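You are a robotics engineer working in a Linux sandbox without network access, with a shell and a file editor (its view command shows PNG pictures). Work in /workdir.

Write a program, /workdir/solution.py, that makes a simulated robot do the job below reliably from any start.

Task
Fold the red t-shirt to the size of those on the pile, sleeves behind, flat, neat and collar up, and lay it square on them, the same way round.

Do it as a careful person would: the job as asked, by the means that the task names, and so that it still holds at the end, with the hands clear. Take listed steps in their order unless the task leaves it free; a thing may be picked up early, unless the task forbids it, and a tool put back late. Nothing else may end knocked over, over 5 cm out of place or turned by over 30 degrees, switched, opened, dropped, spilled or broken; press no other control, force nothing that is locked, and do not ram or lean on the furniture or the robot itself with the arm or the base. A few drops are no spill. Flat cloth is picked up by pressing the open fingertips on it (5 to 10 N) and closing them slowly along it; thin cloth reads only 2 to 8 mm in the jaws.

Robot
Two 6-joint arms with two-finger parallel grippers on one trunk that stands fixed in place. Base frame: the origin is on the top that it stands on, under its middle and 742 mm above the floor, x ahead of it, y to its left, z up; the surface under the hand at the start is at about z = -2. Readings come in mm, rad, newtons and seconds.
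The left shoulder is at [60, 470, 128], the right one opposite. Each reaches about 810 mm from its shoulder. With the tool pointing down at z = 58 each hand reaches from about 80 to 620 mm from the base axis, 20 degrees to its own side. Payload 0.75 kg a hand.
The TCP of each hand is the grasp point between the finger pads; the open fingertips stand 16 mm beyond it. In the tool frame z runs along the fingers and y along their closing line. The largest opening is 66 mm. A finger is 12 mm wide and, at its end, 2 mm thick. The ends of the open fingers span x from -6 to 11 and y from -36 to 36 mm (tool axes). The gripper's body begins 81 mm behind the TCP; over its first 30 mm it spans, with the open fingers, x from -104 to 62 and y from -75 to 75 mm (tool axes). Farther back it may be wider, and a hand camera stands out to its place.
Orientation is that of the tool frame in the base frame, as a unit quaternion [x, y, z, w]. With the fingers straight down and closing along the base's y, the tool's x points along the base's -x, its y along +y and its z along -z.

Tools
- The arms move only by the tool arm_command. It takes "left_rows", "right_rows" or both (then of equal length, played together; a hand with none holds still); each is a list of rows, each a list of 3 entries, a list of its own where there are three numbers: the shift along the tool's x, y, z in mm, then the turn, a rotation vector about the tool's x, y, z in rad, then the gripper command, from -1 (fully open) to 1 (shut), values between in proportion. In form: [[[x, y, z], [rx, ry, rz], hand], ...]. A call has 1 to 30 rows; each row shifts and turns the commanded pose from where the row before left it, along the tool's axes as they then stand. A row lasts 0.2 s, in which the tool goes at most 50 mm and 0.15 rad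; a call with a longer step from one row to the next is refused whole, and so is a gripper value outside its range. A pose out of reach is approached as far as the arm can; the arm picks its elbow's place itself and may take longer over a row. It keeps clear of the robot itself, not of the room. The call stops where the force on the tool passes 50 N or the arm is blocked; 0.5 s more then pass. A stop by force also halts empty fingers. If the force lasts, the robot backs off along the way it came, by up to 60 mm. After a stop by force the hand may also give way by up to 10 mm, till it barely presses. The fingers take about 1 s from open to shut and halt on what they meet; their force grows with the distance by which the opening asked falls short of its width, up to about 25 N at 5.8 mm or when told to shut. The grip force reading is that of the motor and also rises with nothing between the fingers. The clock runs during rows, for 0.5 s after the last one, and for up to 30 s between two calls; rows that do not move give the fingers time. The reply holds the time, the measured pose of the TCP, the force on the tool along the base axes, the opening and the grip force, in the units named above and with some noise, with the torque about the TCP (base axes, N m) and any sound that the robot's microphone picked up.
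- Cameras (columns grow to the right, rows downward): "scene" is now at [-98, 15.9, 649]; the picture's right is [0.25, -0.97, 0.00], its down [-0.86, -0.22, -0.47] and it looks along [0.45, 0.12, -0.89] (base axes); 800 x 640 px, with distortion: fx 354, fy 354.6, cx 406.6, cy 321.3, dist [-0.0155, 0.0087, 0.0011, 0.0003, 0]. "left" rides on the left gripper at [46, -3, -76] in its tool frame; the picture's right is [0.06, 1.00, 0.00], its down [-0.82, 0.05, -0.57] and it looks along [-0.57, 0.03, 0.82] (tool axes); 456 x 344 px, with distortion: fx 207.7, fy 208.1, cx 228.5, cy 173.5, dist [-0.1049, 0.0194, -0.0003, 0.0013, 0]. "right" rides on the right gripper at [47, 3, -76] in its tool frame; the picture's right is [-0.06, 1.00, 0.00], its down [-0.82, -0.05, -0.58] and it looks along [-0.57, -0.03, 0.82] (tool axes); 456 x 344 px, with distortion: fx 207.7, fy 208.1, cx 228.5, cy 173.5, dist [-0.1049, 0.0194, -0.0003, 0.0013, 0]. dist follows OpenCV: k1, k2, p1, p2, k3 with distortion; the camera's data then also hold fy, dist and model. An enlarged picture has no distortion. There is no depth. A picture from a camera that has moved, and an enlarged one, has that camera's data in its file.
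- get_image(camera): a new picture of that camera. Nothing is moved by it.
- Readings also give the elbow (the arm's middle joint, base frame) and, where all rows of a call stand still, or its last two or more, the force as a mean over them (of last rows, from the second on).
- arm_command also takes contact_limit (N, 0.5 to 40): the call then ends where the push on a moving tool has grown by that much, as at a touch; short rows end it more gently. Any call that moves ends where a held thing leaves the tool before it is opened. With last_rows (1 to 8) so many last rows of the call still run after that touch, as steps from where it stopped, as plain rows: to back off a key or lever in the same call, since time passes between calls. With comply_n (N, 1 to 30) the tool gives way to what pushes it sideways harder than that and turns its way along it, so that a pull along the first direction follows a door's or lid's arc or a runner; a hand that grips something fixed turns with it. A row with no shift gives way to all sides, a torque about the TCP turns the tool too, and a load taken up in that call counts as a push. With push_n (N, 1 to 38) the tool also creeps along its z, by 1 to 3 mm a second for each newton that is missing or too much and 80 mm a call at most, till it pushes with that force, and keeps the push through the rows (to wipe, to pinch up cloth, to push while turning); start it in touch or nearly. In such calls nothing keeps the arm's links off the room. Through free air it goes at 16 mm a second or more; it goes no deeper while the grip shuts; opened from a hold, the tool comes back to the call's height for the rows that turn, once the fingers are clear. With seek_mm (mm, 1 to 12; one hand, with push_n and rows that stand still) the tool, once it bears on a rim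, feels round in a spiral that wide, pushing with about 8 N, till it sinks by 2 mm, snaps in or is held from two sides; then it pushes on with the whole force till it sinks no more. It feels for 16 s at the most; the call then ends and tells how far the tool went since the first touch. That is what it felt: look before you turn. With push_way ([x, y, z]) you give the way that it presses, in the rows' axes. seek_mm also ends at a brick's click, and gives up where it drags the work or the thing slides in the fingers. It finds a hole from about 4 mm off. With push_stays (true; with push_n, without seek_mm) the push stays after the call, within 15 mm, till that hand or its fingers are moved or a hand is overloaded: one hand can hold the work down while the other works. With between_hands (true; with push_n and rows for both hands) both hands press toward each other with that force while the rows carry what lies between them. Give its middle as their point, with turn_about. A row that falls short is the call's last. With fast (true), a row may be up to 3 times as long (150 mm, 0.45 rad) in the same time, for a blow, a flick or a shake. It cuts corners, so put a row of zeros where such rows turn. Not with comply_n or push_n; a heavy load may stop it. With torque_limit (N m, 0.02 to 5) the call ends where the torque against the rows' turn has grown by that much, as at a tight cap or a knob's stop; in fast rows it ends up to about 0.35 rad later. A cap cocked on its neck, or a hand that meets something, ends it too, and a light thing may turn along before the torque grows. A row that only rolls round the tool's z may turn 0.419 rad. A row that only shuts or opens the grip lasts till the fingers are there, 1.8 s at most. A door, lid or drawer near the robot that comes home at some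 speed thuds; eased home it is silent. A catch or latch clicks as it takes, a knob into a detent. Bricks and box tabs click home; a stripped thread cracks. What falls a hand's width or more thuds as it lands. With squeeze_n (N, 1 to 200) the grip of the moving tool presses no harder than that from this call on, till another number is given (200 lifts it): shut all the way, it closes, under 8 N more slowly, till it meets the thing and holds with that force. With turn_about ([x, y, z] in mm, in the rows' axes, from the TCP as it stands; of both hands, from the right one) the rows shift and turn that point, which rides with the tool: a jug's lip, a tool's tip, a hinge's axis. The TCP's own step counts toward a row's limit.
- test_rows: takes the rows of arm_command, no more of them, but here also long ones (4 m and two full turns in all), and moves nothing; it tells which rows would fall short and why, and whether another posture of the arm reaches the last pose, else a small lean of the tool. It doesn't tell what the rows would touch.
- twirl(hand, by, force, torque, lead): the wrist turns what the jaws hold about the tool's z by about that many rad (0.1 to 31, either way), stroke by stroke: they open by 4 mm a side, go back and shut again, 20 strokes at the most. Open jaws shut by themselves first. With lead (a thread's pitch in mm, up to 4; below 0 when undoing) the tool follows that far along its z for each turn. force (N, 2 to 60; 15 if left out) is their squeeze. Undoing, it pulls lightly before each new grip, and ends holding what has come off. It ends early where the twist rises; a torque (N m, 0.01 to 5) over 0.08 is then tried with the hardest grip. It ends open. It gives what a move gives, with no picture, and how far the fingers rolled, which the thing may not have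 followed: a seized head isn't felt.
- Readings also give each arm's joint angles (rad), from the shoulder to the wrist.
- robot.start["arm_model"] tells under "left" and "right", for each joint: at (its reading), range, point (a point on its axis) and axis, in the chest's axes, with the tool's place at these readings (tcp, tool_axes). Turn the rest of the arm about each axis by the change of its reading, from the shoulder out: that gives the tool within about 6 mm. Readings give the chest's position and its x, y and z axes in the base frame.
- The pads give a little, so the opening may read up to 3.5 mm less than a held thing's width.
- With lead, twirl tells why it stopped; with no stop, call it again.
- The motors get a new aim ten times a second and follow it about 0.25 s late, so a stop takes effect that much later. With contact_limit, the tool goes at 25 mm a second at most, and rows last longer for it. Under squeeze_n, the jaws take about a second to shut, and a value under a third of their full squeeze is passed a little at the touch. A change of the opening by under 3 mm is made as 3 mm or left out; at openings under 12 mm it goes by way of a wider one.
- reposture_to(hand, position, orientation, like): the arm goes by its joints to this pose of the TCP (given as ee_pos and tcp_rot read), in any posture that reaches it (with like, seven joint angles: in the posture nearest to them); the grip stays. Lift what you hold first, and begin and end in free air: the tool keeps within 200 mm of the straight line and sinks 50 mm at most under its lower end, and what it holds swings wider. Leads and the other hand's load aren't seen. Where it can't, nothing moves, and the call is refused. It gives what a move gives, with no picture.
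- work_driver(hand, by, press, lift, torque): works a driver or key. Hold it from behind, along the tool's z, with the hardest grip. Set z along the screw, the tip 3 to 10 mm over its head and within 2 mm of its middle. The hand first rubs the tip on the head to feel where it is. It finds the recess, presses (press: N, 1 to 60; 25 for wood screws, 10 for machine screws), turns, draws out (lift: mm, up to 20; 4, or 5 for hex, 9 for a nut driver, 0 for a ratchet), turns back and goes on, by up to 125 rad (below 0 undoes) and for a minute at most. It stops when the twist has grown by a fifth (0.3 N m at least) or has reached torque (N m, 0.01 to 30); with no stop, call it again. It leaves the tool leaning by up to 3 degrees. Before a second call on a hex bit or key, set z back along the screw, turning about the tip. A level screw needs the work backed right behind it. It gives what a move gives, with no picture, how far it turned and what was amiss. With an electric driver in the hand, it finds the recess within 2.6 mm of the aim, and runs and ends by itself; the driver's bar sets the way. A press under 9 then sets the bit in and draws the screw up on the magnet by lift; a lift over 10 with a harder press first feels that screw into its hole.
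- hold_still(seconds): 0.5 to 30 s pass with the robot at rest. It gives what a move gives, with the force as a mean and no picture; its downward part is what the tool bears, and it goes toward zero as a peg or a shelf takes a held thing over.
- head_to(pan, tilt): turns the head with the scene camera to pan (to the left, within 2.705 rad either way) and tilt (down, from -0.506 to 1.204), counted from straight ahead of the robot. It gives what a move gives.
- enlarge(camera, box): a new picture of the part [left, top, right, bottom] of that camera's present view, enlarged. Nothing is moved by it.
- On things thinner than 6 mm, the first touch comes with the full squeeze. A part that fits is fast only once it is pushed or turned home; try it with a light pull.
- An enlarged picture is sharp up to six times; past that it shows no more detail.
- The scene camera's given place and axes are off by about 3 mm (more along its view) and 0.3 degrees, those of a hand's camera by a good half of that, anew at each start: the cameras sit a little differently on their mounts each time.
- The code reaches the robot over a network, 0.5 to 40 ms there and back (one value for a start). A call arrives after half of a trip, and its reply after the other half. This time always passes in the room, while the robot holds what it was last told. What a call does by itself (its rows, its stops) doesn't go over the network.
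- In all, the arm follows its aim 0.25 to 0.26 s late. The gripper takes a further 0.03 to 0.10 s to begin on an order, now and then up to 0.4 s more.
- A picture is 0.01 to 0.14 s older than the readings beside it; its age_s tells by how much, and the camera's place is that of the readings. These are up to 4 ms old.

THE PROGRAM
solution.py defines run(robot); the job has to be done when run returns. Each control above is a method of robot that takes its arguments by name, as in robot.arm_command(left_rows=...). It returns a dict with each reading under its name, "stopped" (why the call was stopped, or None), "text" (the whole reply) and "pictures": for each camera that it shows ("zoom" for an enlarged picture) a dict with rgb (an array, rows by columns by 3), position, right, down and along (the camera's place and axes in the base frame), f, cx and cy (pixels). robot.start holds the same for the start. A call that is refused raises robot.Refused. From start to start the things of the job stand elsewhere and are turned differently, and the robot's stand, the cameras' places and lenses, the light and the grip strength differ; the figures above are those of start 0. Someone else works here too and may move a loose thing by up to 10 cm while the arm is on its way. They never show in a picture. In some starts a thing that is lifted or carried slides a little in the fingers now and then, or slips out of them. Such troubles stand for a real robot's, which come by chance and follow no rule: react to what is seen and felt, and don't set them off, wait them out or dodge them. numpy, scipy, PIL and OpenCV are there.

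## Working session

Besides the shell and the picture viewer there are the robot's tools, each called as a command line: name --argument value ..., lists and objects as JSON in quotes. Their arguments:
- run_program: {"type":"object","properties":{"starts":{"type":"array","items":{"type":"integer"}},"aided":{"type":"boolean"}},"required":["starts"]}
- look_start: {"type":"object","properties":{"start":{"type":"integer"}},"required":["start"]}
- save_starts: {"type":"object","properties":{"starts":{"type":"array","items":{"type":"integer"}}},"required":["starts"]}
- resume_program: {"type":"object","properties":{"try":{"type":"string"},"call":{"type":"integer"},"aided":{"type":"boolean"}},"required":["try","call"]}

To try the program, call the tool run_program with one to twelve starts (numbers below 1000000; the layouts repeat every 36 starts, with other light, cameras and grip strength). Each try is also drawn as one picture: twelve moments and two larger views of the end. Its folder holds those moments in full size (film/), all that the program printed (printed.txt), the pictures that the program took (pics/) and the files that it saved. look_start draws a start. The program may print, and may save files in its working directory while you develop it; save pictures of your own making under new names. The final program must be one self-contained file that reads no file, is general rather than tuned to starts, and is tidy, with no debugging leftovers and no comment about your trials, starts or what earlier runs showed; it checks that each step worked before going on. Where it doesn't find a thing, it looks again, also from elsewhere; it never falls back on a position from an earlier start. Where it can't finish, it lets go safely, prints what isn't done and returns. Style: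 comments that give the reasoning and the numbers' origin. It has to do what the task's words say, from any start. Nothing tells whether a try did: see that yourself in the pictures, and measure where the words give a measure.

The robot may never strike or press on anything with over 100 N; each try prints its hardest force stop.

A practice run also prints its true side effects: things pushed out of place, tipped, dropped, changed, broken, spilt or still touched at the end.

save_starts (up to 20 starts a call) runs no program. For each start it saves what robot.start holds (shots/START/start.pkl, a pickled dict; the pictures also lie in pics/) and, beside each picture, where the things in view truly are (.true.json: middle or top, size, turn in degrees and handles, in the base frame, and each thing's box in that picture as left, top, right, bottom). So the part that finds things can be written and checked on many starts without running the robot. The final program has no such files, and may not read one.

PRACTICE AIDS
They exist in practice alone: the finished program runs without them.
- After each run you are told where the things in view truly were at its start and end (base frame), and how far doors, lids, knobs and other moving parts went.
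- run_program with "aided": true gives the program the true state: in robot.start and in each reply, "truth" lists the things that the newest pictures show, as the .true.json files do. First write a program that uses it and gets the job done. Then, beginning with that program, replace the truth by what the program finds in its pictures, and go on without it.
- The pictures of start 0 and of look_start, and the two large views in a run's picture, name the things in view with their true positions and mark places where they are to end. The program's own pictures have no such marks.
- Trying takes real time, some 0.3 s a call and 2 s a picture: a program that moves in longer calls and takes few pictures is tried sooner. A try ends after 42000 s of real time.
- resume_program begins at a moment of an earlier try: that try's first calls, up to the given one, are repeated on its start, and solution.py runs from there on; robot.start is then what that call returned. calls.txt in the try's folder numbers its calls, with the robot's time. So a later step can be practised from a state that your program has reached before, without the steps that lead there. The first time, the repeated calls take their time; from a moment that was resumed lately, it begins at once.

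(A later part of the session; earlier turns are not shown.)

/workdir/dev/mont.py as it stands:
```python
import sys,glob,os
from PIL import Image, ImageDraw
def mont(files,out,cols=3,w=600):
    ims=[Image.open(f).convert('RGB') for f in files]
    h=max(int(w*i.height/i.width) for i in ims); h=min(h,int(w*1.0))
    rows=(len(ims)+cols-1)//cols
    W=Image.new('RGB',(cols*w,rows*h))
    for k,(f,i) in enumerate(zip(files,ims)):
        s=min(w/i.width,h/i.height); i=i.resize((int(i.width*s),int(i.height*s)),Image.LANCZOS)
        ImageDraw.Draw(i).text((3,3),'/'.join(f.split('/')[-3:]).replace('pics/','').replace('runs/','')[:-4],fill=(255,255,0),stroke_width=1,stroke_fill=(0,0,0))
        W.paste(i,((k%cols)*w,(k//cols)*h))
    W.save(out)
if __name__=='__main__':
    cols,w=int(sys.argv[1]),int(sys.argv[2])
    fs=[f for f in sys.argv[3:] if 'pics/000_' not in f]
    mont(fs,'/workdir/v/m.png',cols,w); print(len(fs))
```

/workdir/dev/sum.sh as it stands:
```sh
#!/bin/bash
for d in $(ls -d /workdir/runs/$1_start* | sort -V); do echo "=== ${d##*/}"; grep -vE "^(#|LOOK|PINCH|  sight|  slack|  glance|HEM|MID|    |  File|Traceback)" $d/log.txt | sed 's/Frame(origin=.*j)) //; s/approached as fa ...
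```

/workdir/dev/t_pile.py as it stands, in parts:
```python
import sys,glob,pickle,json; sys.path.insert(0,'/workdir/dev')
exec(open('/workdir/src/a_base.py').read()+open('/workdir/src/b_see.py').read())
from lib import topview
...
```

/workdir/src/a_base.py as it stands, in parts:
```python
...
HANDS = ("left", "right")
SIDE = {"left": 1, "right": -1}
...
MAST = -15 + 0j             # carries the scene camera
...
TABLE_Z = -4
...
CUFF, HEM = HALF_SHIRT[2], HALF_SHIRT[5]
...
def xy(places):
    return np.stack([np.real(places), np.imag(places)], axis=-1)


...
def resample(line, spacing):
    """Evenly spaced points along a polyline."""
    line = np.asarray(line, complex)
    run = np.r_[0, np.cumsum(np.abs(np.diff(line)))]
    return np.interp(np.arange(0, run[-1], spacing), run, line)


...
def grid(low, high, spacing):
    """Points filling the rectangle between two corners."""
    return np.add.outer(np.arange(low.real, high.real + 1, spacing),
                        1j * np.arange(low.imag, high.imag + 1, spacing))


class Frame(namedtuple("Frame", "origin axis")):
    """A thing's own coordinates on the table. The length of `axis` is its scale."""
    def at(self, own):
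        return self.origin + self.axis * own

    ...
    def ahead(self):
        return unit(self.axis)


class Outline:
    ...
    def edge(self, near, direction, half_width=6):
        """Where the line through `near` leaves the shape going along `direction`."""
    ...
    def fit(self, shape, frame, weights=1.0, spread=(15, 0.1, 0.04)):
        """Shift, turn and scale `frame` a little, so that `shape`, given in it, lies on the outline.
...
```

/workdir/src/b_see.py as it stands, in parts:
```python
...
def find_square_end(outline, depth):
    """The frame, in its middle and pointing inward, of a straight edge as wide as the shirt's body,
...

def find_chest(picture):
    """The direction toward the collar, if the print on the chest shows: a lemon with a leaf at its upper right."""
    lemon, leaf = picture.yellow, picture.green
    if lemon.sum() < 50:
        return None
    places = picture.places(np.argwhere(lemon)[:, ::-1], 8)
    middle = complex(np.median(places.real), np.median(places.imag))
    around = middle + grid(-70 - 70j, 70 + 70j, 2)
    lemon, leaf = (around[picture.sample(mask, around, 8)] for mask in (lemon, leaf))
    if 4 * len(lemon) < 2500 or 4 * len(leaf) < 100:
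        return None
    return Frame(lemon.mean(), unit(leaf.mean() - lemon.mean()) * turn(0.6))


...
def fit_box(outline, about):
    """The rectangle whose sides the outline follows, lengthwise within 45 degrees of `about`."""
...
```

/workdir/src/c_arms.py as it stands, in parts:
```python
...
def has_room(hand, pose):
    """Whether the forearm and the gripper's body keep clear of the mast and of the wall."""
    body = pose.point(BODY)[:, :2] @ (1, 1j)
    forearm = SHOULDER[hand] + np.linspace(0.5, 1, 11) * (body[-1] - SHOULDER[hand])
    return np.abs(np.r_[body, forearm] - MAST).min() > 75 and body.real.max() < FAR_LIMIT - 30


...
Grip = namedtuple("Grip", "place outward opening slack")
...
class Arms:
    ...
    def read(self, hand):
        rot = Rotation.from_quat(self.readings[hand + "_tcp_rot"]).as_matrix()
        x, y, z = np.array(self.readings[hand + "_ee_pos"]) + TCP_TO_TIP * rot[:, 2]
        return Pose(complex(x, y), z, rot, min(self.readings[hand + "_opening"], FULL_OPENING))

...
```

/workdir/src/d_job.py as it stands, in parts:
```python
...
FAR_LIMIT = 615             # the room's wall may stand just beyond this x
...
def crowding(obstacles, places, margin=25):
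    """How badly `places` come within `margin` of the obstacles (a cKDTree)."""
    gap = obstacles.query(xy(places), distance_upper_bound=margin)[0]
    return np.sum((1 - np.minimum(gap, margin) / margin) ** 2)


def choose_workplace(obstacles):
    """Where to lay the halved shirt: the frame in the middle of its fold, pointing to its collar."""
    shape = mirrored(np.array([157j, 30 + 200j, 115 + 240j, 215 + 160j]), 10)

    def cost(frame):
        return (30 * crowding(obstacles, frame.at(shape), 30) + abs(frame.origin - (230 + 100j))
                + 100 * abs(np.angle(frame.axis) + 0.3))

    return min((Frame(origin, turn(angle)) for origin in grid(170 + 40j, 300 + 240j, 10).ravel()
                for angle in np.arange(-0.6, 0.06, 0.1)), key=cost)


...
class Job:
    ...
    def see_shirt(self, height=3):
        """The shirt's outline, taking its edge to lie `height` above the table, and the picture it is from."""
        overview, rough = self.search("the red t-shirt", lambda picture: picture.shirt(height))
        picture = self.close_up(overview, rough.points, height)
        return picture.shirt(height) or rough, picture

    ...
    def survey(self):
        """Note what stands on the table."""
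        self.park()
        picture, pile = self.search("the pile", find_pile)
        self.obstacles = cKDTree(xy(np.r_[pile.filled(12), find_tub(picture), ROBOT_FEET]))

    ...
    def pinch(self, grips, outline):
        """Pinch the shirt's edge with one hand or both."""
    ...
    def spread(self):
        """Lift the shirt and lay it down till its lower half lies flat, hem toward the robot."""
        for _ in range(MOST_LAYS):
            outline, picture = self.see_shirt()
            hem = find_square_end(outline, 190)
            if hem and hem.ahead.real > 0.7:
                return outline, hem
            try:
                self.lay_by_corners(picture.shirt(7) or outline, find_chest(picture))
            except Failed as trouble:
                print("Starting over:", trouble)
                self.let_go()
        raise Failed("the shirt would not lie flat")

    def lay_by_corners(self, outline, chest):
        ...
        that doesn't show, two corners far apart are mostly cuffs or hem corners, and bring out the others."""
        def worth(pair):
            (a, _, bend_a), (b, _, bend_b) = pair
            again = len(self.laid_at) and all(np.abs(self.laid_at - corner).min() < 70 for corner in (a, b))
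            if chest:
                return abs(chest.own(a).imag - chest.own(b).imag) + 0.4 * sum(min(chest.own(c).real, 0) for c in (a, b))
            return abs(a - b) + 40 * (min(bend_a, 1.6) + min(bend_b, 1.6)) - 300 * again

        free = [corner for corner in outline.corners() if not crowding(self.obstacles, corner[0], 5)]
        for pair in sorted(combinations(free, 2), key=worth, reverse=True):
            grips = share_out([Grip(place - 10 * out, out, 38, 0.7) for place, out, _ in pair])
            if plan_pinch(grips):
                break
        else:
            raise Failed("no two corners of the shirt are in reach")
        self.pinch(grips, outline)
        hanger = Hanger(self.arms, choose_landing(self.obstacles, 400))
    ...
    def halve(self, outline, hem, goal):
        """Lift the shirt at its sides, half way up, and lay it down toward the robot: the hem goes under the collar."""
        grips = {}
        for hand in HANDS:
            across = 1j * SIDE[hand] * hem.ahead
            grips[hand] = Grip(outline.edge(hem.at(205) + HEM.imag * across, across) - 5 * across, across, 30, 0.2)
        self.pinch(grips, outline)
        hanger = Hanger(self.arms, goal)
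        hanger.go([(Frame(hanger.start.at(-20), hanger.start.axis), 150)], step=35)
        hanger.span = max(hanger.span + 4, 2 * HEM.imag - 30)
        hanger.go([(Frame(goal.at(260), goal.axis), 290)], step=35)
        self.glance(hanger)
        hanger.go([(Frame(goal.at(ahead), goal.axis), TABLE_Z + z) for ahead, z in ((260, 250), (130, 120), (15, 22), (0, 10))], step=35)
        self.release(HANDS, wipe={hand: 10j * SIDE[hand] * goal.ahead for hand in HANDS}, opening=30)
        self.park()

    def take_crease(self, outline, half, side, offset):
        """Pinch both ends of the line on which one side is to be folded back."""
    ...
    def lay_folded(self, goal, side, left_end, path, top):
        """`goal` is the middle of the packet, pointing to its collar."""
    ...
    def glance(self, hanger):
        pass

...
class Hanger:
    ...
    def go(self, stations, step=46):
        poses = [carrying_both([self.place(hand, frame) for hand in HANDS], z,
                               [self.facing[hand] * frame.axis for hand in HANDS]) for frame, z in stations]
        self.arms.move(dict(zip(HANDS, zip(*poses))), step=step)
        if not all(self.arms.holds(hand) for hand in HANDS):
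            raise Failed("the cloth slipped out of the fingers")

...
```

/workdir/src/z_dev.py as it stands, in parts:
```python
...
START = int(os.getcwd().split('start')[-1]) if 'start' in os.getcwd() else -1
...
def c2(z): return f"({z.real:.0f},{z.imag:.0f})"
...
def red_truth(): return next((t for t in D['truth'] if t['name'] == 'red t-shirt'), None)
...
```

```bash
cd /workdir
python3 - <<'E'
p='/workdir/src/c_arms.py'; s=open(p).read()
s=s.replace('''    return np.abs(np.r_[body, forearm] - MAST).min() > 75 and body.real.max() < FAR_LIMIT - 30''','''    return (abs(pose.place - MAST) > 120 and np.abs(np.r_[body, forearm] - MAST).min() > 75
            and body.real.max() < FAR_LIMIT - 30)''')
open(p,'w').write(s)
p='/workdir/src/b_see.py'; s=open(p).read()
s=s.replace('''def find_chest''','''def free_length(outline, hem):
    """How far up from the hem both sides are clear of the sleeves."""
    own = hem.own(outline.points)
    return own.real[(np.abs(own.imag) > HEM.imag + 22) & (own.real > 60)].min(initial=260)


def find_chest''')
open(p,'w').write(s)
p='/workdir/src/d_job.py'; s=open(p).read()
s=s.replace('''            hem = find_square_end(outline, 190)
            if hem and hem.ahead.real > 0.7:''','''            hem = find_square_end(outline, 170)
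            if hem and hem.ahead.real > 0.7 and free_length(outline, hem) > 195:''')
s=s.replace('''        grips = {}
        for hand in HANDS:
            across = 1j * SIDE[hand] * hem.ahead
            grips[hand] = Grip(outline.edge(hem.at(205)''','''        grips, length = {}, min(self.most, free_length(outline, hem) - 12)
        print("D", round(length), round(free_length(outline, hem)))
        for hand in HANDS:
            across = 1j * SIDE[hand] * hem.ahead
            grips[hand] = Grip(outline.edge(hem.at(length)''')
s=s.replace("hanger.go([(Frame(goal.at(260), goal.axis), 290)], step=35)\n        self.glance(hanger)\n","hanger.go([(Frame(goal.at(320), goal.axis), 290)], step=35)\n")
s=s.replace("for ahead, z in ((260, 250), (130, 120), (15, 22), (0, 10))]","for ahead, z in self.slope]")
s=s.replace("abs(frame.origin - (230 + 100j))","abs(frame.origin - (200 + 100j))").replace("grid(170 + 40j, 300 + 240j, 10)","grid(170 + 40j, 220 + 240j, 10)")
s=s.replace("hanger.span = max(hanger.span + 4, 2 * HEM.imag - 30)","hanger.span = max(hanger.span, 2 * HEM.imag - 36)")
s=s.replace("if not crowding(self.obstacles, corner[0], 5)]","if self.obstacles.query(xy(corner[0] - 12 * corner[1]))[0] > 7]")
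open(p,'w').write(s)
E
cat > exp/e2.py <<'E'
MOST_LAYS = 5
PATHS = [[(60,360),(50,330),(-30,240),(-90,175),(0,95),(88,24)],
         [(90,350),(10,230),(-70,205),(-95,165),(-15,70),(75,35),(88,24)]]
SLOPES = [[(320,250),(190,120),(75,16),(0,6)], [(320,250),(160,125),(0,6)], [(320,200),(200,110),(100,45),(0,10)]]
def experiment(robot):
    job = Job(robot); job.survey()
    k = STARTS.index(START) if START in STARTS else 0
    job.slope = SLOPES[k % 3]; job.most = 228; print('slope', k % 3, 'path', k // 6)
    outline, hem = job.spread()
    goal = choose_workplace(job.obstacles); print('HEM', hem, 'GOAL', goal)
    t = red_truth(); print('corners', t and [c2(hem.own(complex(*q[:2]))) for q in t['own_corners'][:2]])
    job.halve(outline, hem, goal)
    outline, picture = job.see_shirt(7)
    half = outline.fit(resample([25+157j,157j,-157j,25-157j],6), goal, spread=(30,.2,.03)); half = Frame(half.origin, half.ahead)
    t = red_truth(); print('HALF', c2(goal.own(half.origin)), t and [c2(half.own(complex(*q[:2]))) for q in t['own_corners']+[t['neck']]])
    side = 1
    try: _, left_end = job.take_crease(outline, half, side, 85)
    except ValueError: side = -side; _, left_end = job.take_crease(outline, half, side, 85)
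    print('side', side, 'grip', [job.arms.read(h).opening for h in HANDS])
    mid = Frame(half.at(110), half.axis)
    job.lay_folded(mid, side, left_end, PATHS[k // 6], TABLE_Z)
    outline, _ = job.see_shirt(16); b = fit_box(outline, mid.axis); print('BOX', c2(mid.own(b.frame.origin)), round(b.length), round(b.width))
STARTS = [1, 2, 3, 4, 5, 6, 8, 10, 18, 20, 24, 31]
E
./mk.sh exp/e2.py; python3 dev/mock.py 1 2 3 4 6 10 20 2>&1 | cut -c1-200 | grep -v "glance\|^HEM\|^HALF\|^BOX\|^slope\|^corn\|^D "
```

```text
1068 solution.py
1 sim time 102
side 1 grip [2.0, 2.0]
2 sim time 100
side 1 grip [2.0, 2.0]
3 sim time 105
side 1 grip [2.0, 2.0]
4 sim time 102
side 1 grip [2.0, 2.0]
6 sim time 100
side 1 grip [2.0, 2.0]
10 sim time 103
side 1 grip [2.0, 2.0]
20 sim time 102
side 1 grip [2.0, 2.0]
```

run_program --starts '[1,2,3,4,5,6,8,10,18,20,24,31]' --aided true

```text
start 1: the program ran to its end; ended at 91 s after 75 calls; force stops 0; side effects: none; picture: runs/030_start1/film.png
truly, at the start (base frame, mm): red t-shirt middle [306.0, 163.0, 20.0], its own corners (two of the hem, then the upper outer ends) [[304.0, 181.0, -5.0], [267.0, 126.0, -5.0], [244.0, 90.0, -1.0], [343.0, 254.0, -5.0]], the middle of its top edge [203.0, 112.0, -5.0], 24% lying open; folded green t-shirt middle [168.0, -260.0, 24.0]; folded blue t-shirt middle [176.0, -256.0, 4.0]
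truly, at the end (base frame, mm): red t-shirt middle [323.0, 120.0, 9.0], its own corners (two of the hem, then the upper outer ends) [[423.0, 210.0, -4.0], [482.0, 105.0, -4.0], [271.0, 130.0, -5.0], [316.0, 169.0, -5.0]], the middle of its top edge [411.0, 69.0, 18.0], 36% lying open; folded green t-shirt middle [168.0, -260.0, 24.0]; folded blue t-shirt middle [176.0, -256.0, 4.0]; blue washing tub middle [537.0, 610.0, 29.0], turned -9.0 degrees

start 2: the program ran to its end; ended at 131 s after 108 calls; force stops 0; side effects: none; picture: runs/030_start2/film.png
truly, at the start (base frame, mm): red t-shirt middle [217.0, 54.0, 24.0], its own corners (two of the hem, then the upper outer ends) [[228.0, 69.0, 0.0], [164.0, 54.0, 0.0], [123.0, 44.0, 4.0], [307.0, 94.0, 0.0]], the middle of its top edge [107.0, 88.0, 0.0], 23% lying open; blue washing tub middle [531.0, 521.0, 34.0], turned -17.0 degrees; folded green t-shirt middle [182.0, -225.0, 28.0]; folded blue t-shirt middle [190.0, -222.0, 9.0]
truly, at the end (base frame, mm): red t-shirt middle [241.0, 106.0, 14.0], its own corners (two of the hem, then the upper outer ends) [[200.0, 118.0, 8.0], [250.0, 108.0, 0.0], [270.0, 76.0, 10.0], [289.0, 153.0, 6.0]], the middle of its top edge [394.0, 114.0, 1.0], 42% lying open; folded green t-shirt middle [182.0, -225.0, 28.0]; folded blue t-shirt middle [190.0, -222.0, 9.0]; blue washing tub middle [531.0, 521.0, 34.0], turned -17.0 degrees

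start 3: the program ran to its end; ended at 117 s after 95 calls; force stops 0; side effects: none; picture: runs/030_start3/film.png
truly, at the start (base frame, mm): red t-shirt middle [376.0, 121.0, 22.0], its own corners (two of the hem, then the upper outer ends) [[387.0, 136.0, -3.0], [322.0, 121.0, -3.0], [281.0, 110.0, 1.0], [465.0, 162.0, -3.0]], the middle of its top edge [266.0, 154.0, -3.0], 24% lying open; folded green t-shirt middle [232.0, -246.0, 26.0]; folded blue t-shirt middle [238.0, -240.0, 6.0]
truly, at the end (base frame, mm): red t-shirt middle [264.0, 93.0, 9.0], its own corners (two of the hem, then the upper outer ends) [[213.0, 82.0, -3.0], [275.0, 111.0, -1.0], [306.0, 104.0, -2.0], [330.0, 115.0, -3.0]], the middle of its top edge [404.0, 96.0, -2.0], 35% lying open; folded green t-shirt middle [232.0, -246.0, 26.0]; folded blue t-shirt middle [238.0, -240.0, 6.0]

start 4: the program ran to its end; ended at 112 s after 91 calls; force stops 0; side effects: none; picture: runs/030_start4/film.png
truly, at the start (base frame, mm): red t-shirt middle [405.0, 105.0, 18.0], its own corners (two of the hem, then the upper outer ends) [[409.0, 123.0, -7.0], [357.0, 82.0, -6.0], [324.0, 55.0, -2.0], [468.0, 181.0, -7.0]], the middle of its top edge [291.0, 88.0, -6.0], 24% lying open; folded green t-shirt middle [328.0, -272.0, 22.0]; folded blue t-shirt middle [334.0, -267.0, 2.0]
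truly, at the end (base frame, mm): red t-shirt middle [303.0, 121.0, 4.0], its own corners (two of the hem, then the upper outer ends) [[359.0, 95.0, -6.0], [474.0, 95.0, -6.0], [304.0, 107.0, -7.0], [291.0, 133.0, 1.0]], the middle of its top edge [389.0, 99.0, 4.0], 34% lying open; folded green t-shirt middle [328.0, -272.0, 22.0]; folded blue t-shirt middle [334.0, -267.0, 2.0]; blue washing tub middle [630.0, 526.0, 27.0], turned -10.0 degrees

start 5: the program ran to its end; ended at 148 s after 115 calls; force stops 0; side effects: none; picture: runs/030_start5/film.png
truly, at the start (base frame, mm): red t-shirt middle [417.0, 3.0, 22.0], its own corners (two of the hem, then the upper outer ends) [[430.0, 17.0, -2.0], [364.0, 11.0, -2.0], [322.0, 7.0, 2.0], [512.0, 31.0, -3.0]], the middle of its top edge [313.0, 53.0, -2.0], 24% lying open; folded green t-shirt middle [446.0, -407.0, 26.0]; folded blue t-shirt middle [454.0, -406.0, 6.0]
truly, at the end (base frame, mm): red t-shirt middle [238.0, 86.0, 13.0], its own corners (two of the hem, then the upper outer ends) [[163.0, 104.0, 5.0], [222.0, 127.0, 0.0], [299.0, 84.0, -2.0], [291.0, 81.0, 6.0]], the middle of its top edge [384.0, 41.0, -2.0], 37% lying open; folded green t-shirt middle [446.0, -407.0, 26.0]; folded blue t-shirt middle [454.0, -406.0, 6.0]

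start 6: the program ran to its end; ended at 119 s after 92 calls; force stops 0; side effects: none; picture: runs/030_start6/film.png
truly, at the start (base frame, mm): red t-shirt middle [276.0, 62.0, 22.0], its own corners (two of the hem, then the upper outer ends) [[279.0, 81.0, -2.0], [229.0, 37.0, -2.0], [198.0, 8.0, 2.0], [336.0, 141.0, -3.0]], the middle of its top edge [163.0, 40.0, -2.0], 24% lying open; folded green t-shirt middle [182.0, -222.0, 26.0]; folded blue t-shirt middle [184.0, -214.0, 6.0]; blue washing tub middle [595.0, 509.0, 32.0], turned -12.0 degrees
truly, at the end (base frame, mm): red t-shirt middle [278.0, 123.0, 14.0], its own corners (two of the hem, then the upper outer ends) [[388.0, 193.0, 2.0], [386.0, 108.0, 7.0], [220.0, 98.0, -3.0], [300.0, 168.0, -3.0]], the middle of its top edge [382.0, 97.0, 23.0], 34% lying open; folded green t-shirt middle [182.0, -222.0, 26.0]; folded blue t-shirt middle [184.0, -214.0, 6.0]; blue washing tub middle [595.0, 509.0, 32.0], turned -12.0 degrees

start 8: the program ran to its end; ended at 115 s after 95 calls; force stops 0; side effects: none; picture: runs/030_start8/film.png
truly, at the start (base frame, mm): red t-shirt middle [311.0, 8.0, 20.0], its own corners (two of the hem, then the upper outer ends) [[321.0, 24.0, -4.0], [258.0, 3.0, -4.0], [218.0, -12.0, 0.0], [397.0, 57.0, -4.0]], the middle of its top edge [198.0, 31.0, -4.0], 24% lying open; folded green t-shirt middle [306.0, -364.0, 24.0]; folded blue t-shirt middle [309.0, -356.0, 5.0]
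truly, at the end (base frame, mm): red t-shirt middle [336.0, 109.0, 10.0], its own corners (two of the hem, then the upper outer ends) [[426.0, 182.0, -4.0], [500.0, 52.0, -4.0], [288.0, 129.0, -4.0], [342.0, 154.0, 0.0]], the middle of its top edge [425.0, 62.0, 24.0], 35% lying open; folded green t-shirt middle [306.0, -364.0, 24.0]; folded blue t-shirt middle [309.0, -356.0, 5.0]; blue washing tub middle [558.0, 510.0, 30.0], turned -11.0 degrees

start 10: the program ran to its end; ended at 162 s after 127 calls; force stops 0; side effects: yd pile was pushed out of place; picture: runs/030_start10/film.png
truly, at the start (base frame, mm): red t-shirt middle [269.0, 110.0, 22.0], its own corners (two of the hem, then the upper outer ends) [[275.0, 128.0, -2.0], [219.0, 92.0, -2.0], [184.0, 68.0, 2.0], [340.0, 180.0, -2.0]], the middle of its top edge [155.0, 104.0, -2.0], 24% lying open; folded green t-shirt middle [361.0, -219.0, 26.0]; folded blue t-shirt middle [365.0, -211.0, 7.0]; blue washing tub middle [504.0, 533.0, 32.0], turned -10.0 degrees
truly, at the end (base frame, mm): red t-shirt middle [440.0, 157.0, 7.0], its own corners (two of the hem, then the upper outer ends) [[544.0, -88.0, 17.0], [276.0, 19.0, 8.0], [322.0, 335.0, 10.0], [380.0, 147.0, -2.0]], the middle of its top edge [536.0, 310.0, 9.0], 62% lying open; blue washing tub middle [504.0, 533.0, 32.0], turned -10.0 degrees; folded blue t-shirt middle [365.0, -210.0, 6.0]

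start 18: the program ran to its end; ended at 127 s after 104 calls; force stops 0; side effects: none; picture: runs/030_start18/film.png
truly, at the start (base frame, mm): red t-shirt middle [209.0, 167.0, 19.0], its own corners (two of the hem, then the upper outer ends) [[218.0, 184.0, -6.0], [157.0, 157.0, -6.0], [118.0, 140.0, -2.0], [290.0, 223.0, -6.0]], the middle of its top edge [95.0, 180.0, -5.0], 23% lying open; blue washing tub middle [428.0, 585.0, 28.0], turned -7.0 degrees; folded green t-shirt middle [96.0, -234.0, 23.0]; folded blue t-shirt middle [104.0, -231.0, 3.0]
truly, at the end (base frame, mm): red t-shirt middle [271.0, 89.0, 8.0], its own corners (two of the hem, then the upper outer ends) [[215.0, 97.0, 7.0], [267.0, 182.0, -5.0], [360.0, 133.0, -6.0], [301.0, 64.0, 2.0]], the middle of its top edge [411.0, 45.0, -5.0], 30% lying open; blue washing tub middle [428.0, 585.0, 28.0], turned -7.0 degrees; folded green t-shirt middle [96.0, -234.0, 23.0]; folded blue t-shirt middle [104.0, -231.0, 3.0]

start 20: the program ran to its end; ended at 117 s after 97 calls; force stops 0; side effects: none; picture: runs/030_start20/film.png
truly, at the start (base frame, mm): red t-shirt middle [213.0, -23.0, 20.0], its own corners (two of the hem, then the upper outer ends) [[227.0, -10.0, -5.0], [160.0, -13.0, -4.0], [118.0, -16.0, 0.0], [309.0, 2.0, -5.0]], the middle of its top edge [111.0, 30.0, -4.0], 24% lying open; folded green t-shirt middle [326.0, -415.0, 24.0]; folded blue t-shirt middle [335.0, -414.0, 4.0]; blue washing tub middle [516.0, 401.0, 29.0], turned -14.0 degrees
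truly, at the end (base frame, mm): red t-shirt middle [291.0, 81.0, 11.0], its own corners (two of the hem, then the upper outer ends) [[380.0, 106.0, -1.0], [368.0, 81.0, -4.0], [324.0, 77.0, -5.0], [321.0, 82.0, 14.0]], the middle of its top edge [400.0, 32.0, -2.0], 31% lying open; folded green t-shirt middle [326.0, -415.0, 24.0]; folded blue t-shirt middle [335.0, -414.0, 4.0]; blue washing tub middle [518.0, 414.0, 29.0], turned -13.0 degrees

start 24: the program ran to its end; ended at 133 s after 111 calls; force stops 0; side effects: none; picture: runs/030_start24/film.png
truly, at the start (base frame, mm): red t-shirt middle [449.0, 64.0, 24.0], its own corners (two of the hem, then the upper outer ends) [[455.0, 82.0, 0.0], [399.0, 45.0, 0.0], [365.0, 21.0, 4.0], [519.0, 134.0, 0.0]], the middle of its top edge [335.0, 57.0, 0.0], 24% lying open; folded green t-shirt middle [392.0, -374.0, 29.0]; folded blue t-shirt middle [400.0, -372.0, 9.0]
truly, at the end (base frame, mm): red t-shirt middle [344.0, 61.0, 15.0], its own corners (two of the hem, then the upper outer ends) [[411.0, -34.0, 16.0], [471.0, -23.0, 1.0], [339.0, 155.0, 0.0], [326.0, 136.0, 36.0]], the middle of its top edge [215.0, 106.0, 1.0], 32% lying open; folded green t-shirt middle [392.0, -374.0, 29.0]; folded blue t-shirt middle [400.0, -372.0, 9.0]

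start 31: the program ran to its end; ended at 111 s after 94 calls; force stops 0; side effects: none; picture: runs/030_start31/film.png
truly, at the start (base frame, mm): red t-shirt middle [393.0, -136.0, 20.0], its own corners (two of the hem, then the upper outer ends) [[398.0, -118.0, -4.0], [344.0, -158.0, -4.0], [311.0, -184.0, 0.0], [459.0, -63.0, -4.0]], the middle of its top edge [279.0, -149.0, -4.0], 24% lying open; folded green t-shirt middle [344.0, -530.0, 24.0]; folded blue t-shirt middle [352.0, -527.0, 5.0]
truly, at the end (base frame, mm): red t-shirt middle [280.0, 75.0, 9.0], its own corners (two of the hem, then the upper outer ends) [[413.0, 114.0, -4.0], [366.0, 26.0, -4.0], [306.0, 43.0, -4.0], [252.0, 65.0, 5.0]], the middle of its top edge [384.0, 82.0, 10.0], 28% lying open; folded green t-shirt middle [344.0, -530.0, 24.0]; folded blue t-shirt middle [352.0, -527.0, 5.0]
```

```bash
cd /workdir; bash dev/sum.sh 030; cat > dev/last.sh <<'E'
#!/bin/bash
# last.sh RUN N cols width : the last N top views of every start
F=""; for d in $(ls -d /workdir/runs/$1_start* | sort -V); do F="$F $(ls $d/t??.png | tail -$2)"; done; python3 /workdir/dev/mont.py $3 $4 $F
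E
bash dev/last.sh 030 3 9 220
```

```text
=== 030_start1
slope 0 path 0
corners ['(8,144)', '(1,-144)']
D 225 237
HALF (24,8) ['(199,184)', '(200,-82)', '(-36,-151)', '(95,186)', '(178,-30)']
side 1 grip [2.5, 2.0]
BOX (11,5) 251 229
=== 030_start2
slope 1 path 0
corners ['(5,143)', '(0,-140)']
D 228 245
HALF (-24,11) ['(154,154)', '(197,-141)', '(103,-202)', '(114,219)', '(220,-4)']
side 1 grip [2.5, 3.6]
BOX (-21,4) 248 268
=== 030_start3
slope 2 path 0
corners ['(3,151)', '(-5,-155)']
D 218 230
HALF (-10,-2) ['(185,147)', '(192,-155)', '(132,-173)', '(116,180)', '(206,-15)']
side 1 grip [2.2, 3.3]
BOX (-13,-2) 238 228
=== 030_start4
slope 0 path 0
corners ['(6,151)', '(-1,-158)']
D 224 236
HALF (6,7) ['(157,230)', '(216,-34)', '(8,-136)', '(115,174)', '(190,-8)']
side 1 grip [2.8, 3.2]
BOX (19,12) 238 238
=== 030_start5
slope 1 path 0
corners ['(7,160)', '(-2,-146)']
D 228 245
HALF (-26,1) ['(192,161)', '(190,-152)', '(120,-153)', '(111,176)', '(220,-6)']
side 1 grip [2.2, 3.4]
BOX (-19,7) 258 227
=== 030_start6
slope 2 path 0
corners ['(8,158)', '(-1,-137)']
D 228 245
HALF (-18,-1) ['(203,160)', '(210,-141)', '(24,-156)', '(129,225)', '(185,-24)']
side 1 grip [1.7, 3.2]
BOX (-6,-11) 222 235
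=== 030_start8
slope 0 path 1
corners ['(6,159)', '(0,-138)']
D 228 244
HALF (37,10) ['(171,204)', '(59,-36)', '(-55,-126)', '(92,181)', '(168,-31)']
side 1 grip [3.2, 3.7]
BOX (8,6) 249 226
=== 030_start10
slope 1 path 1
Starting over: stopped in row 5 (right hand): the held thing left the tool; the commanded pose is now the measured one
<run_path>.Failed: the shirt would not lie flat
=== 030_start18
slope 2 path 1
corners ['(4,148)', '(10,-146)']
D 220 232
HALF (-9,0) ['(195,144)', '(194,-153)', '(123,-165)', '(111,164)', '(208,-2)']
side 1 grip [2.3, 3.6]
BOX (-6,15) 248 185
=== 030_start20
slope 0 path 1
corners ['(9,151)', '(6,-140)']
D 226 238
HALF (-26,5) ['(198,154)', '(201,-156)', '(125,-180)', '(137,205)', '(228,-6)']
side 1 grip [3.1, 2.1]
BOX (13,14) 216 230
=== 030_start24
slope 1 path 1
corners ['(27,155)', '(9,-151)']
D 209 221
HALF (37,5) ['(179,73)', '(154,-137)', '(24,-149)', '(-45,136)', '(151,-27)']
side 1 grip [2.6, 1.7]
BOX (-7,28) 299 172
=== 030_start31
slope 2 path 1
corners ['(5,162)', '(1,-148)']
D 228 242
HALF (-19,-6) ['(198,158)', '(194,-152)', '(142,-205)', '(84,183)', '(182,45)']
side 1 grip [3.4, 2.5]
BOX (7,-1) 212 195
36
```

View /workdir/v/m.png

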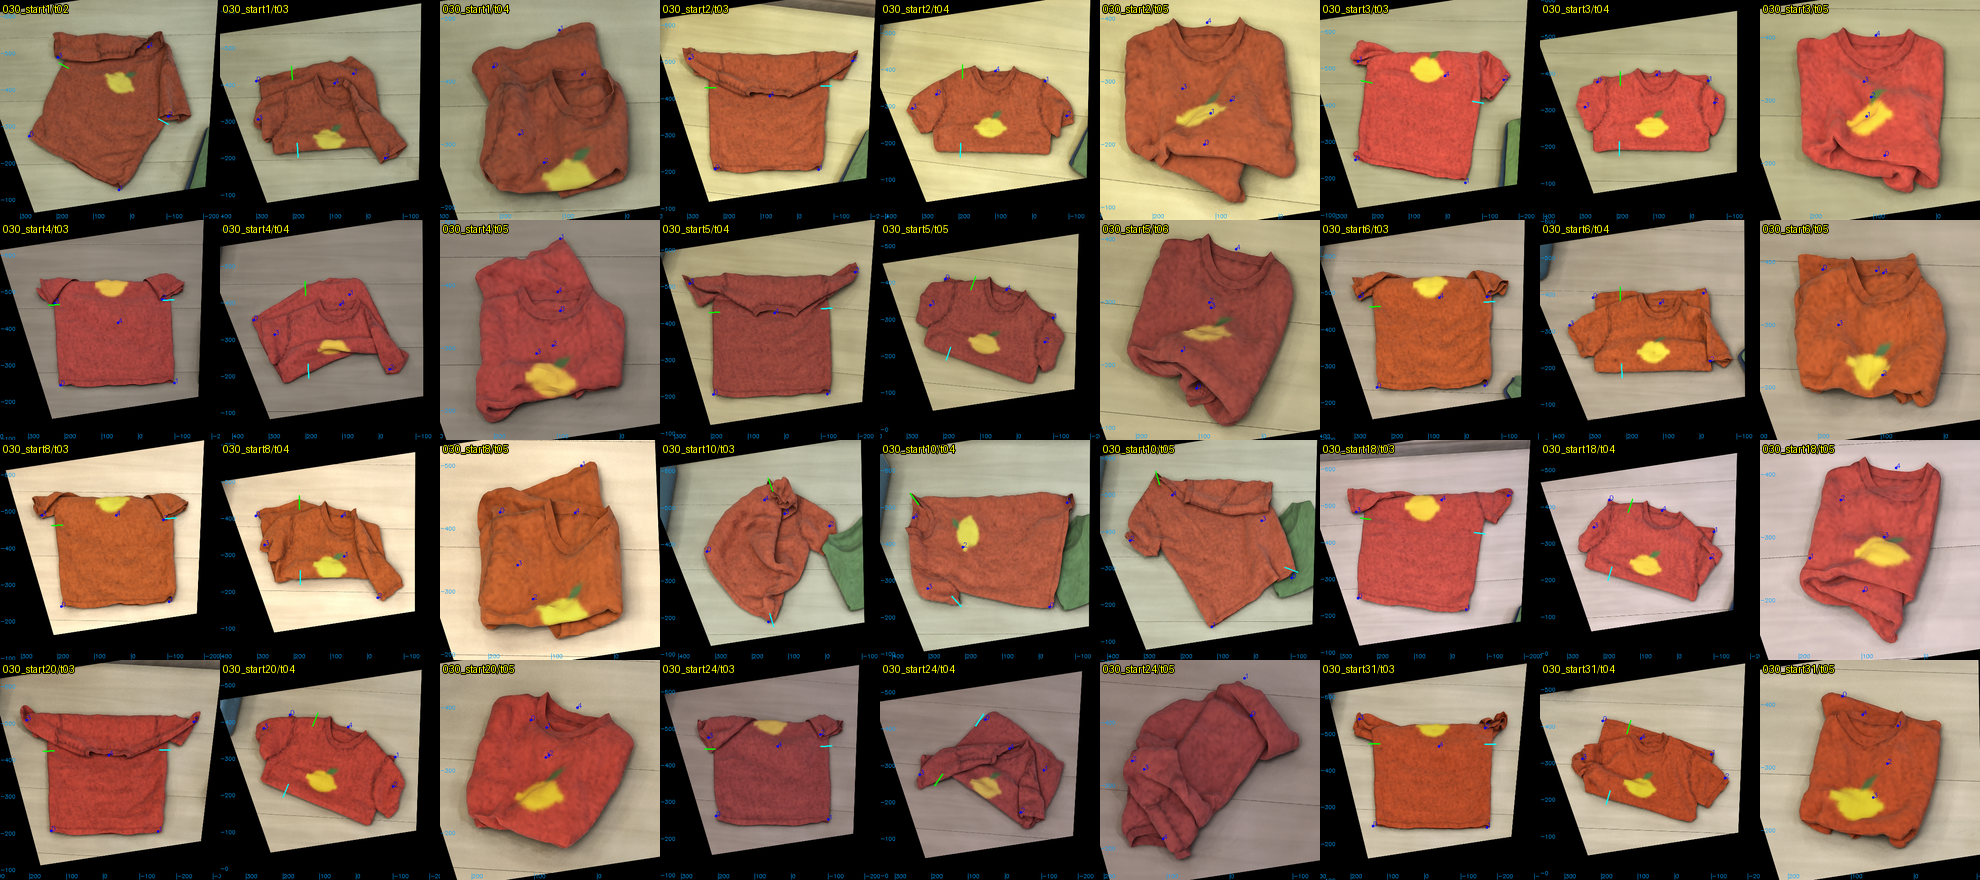

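```bash
cd /workdir && ls runs/030_start20/film; python3 dev/mont.py 4 480 runs/030_start20/t04_g*.png $(ls runs/030_start20/film/* | tail -2) runs/030_start31/t04_g*.png $(ls runs/030_start31/film/* | tail -2); grep -A40 "LOOK t04" runs/030_start20/log.txt | cut -c1-160; grep "LOOK" runs/030_start18/log.txt | cut -c1-40
```

```text
00_0s.png
01_11s.png
02_23s.png
03_25s.png
04_34s.png
05_43s.png
06_59s.png
07_70s.png
08_85s.png
09_104s.png
10_108s.png
11_117s.png
8
LOOK t04 call 71 area 82 {'centre': [277, 71, 2], 'top_z': 29, 'own_corners': [[420, 181, -4], [305, -106, 4], [225, -100, -5], [383, 252, 5]], 'lies_open': 0.5
HALF (-26,5) ['(198,154)', '(201,-156)', '(125,-180)', '(137,205)', '(228,-6)']
PINCH left (407,112) out -22 facing -112 lean 0.00
PINCH right (213,192) out 158 facing 68 lean 0.55
#72 [1050 89.9] pinch/approach n17 | l [411 112  41] F[-1 -1  2] o38.1 | r [217 194  23] F[ -2 -11  -1] o38.0  
  sight left h15 (-6,-13) floor -4
  sight right h16 (7,-1) floor -4
#75 [1052 90.9] _/pinch n1 | l [402 102  26] F[-5  5  1] o38.1 | r [225 195  19] F[-1  2  3] o38.0  
#76 [1076 92.8] pinch/touch_down n9 | l [403 100   4] F[-1  0 -2] o38.1 | r [226 199   0] F[-1  0  3] o38.0 stopped in row 7 (right hand): touch 
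#77 [1105 94.5] pinch/touch_down n6 | l [406  98  -1] F[ 1 -2  4] o38.0 stopped in row 6 (left hand): touch 
#78 [1119 95.2] _/pinch n1 | l [406  98  -1] F[ 5 -5  9] o38.0 | r [226 199   0] F[2 9 7] o38.0  
  sight left h17 (-4,-6) floor -4
  sight right h18 (6,2) floor -8
#81 [1150 97.2] pinch/correct n6 | l [399 105  -1] F[ 0 -2  6] o38.3 | r [223 199   1] F[0 1 5] o38.0  
  sight left h19 (-6,-6) floor -4
  sight right h20 (6,6) floor -7
#84 [1185 99.2] pinch/correct n6 | r [223 207   1] F[0 1 5] o38.0  
#85 [1230 101.1] _/pinch n1 | l [396 103  -2] F[ 1  0 12] o3.1 | r [234 205   0] F[ 0 -6  6] o2.1  
side 1 grip [3.1, 2.1]
#86 [1279 103.5] lay_folded/go n9 | l [360  42 261] F[-7  8 -5] o2.8 | r [206 145 250] F[4 9 3] o2.0  
#87 [1300 104.9] lay_folded/go n4 | l [405 113 336] F[-1  0 -3] o2.8 | r [234 189 337] F[ 0 -4 -4] o2.0  
  glance [[408, 140, 280], [401, 182, 100], [354, 115, 26], [354, 196, 224], [413, 87, 277]]
#90 [1353 108.3] lay_folded/go n12 | l [330 -54 167] F[-1  0  2] o2.8 | r [163  20 156] F[ 3 11  2] o2.0  
  glance [[337, -28, 108], [364, 60, 15], [325, 76, -5], [298, 20, 43], [328, -88, 108]]
#93 [1406 111.5] lay_folded/go n10 | l [400 116  13] F[ 4 -6 -1] o2.8 | r [230 189  24] F[-2 -8  1] o2.0  
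#94 [1435 113.3] lay_folded/release n4 | l [411 114  88] F[ 1 -1 -3] o33.8 | r [207 161  83] F[ 3 10  0] o34.0  
#95 [1444 116.8] lay_folded/park n15 | l [249 470 234] F[2 0 2] o33.8 | r [ 248 -473  222] F[ 0 -1 -2] o34.0  
LOOK t05 call 97 area 46 {'centre': [291, 81, 11], 'top_z': 45, 'own_corners': [[380, 106, -1], [368, 81, -4], [324, 77, -5], [321, 82, 14]], 'lies_open': 0.31,
BOX (13,14) 216 230
LOOK t01 call 6 area 38 {'centre': [209,
LOOK t02 call 30 area 120 {'centre': [37
LOOK t03 call 52 area 108 {'centre': [42
LOOK t04 call 78 area 70 {'centre': [280
LOOK t05 call 104 area 44 {'centre': [27
```

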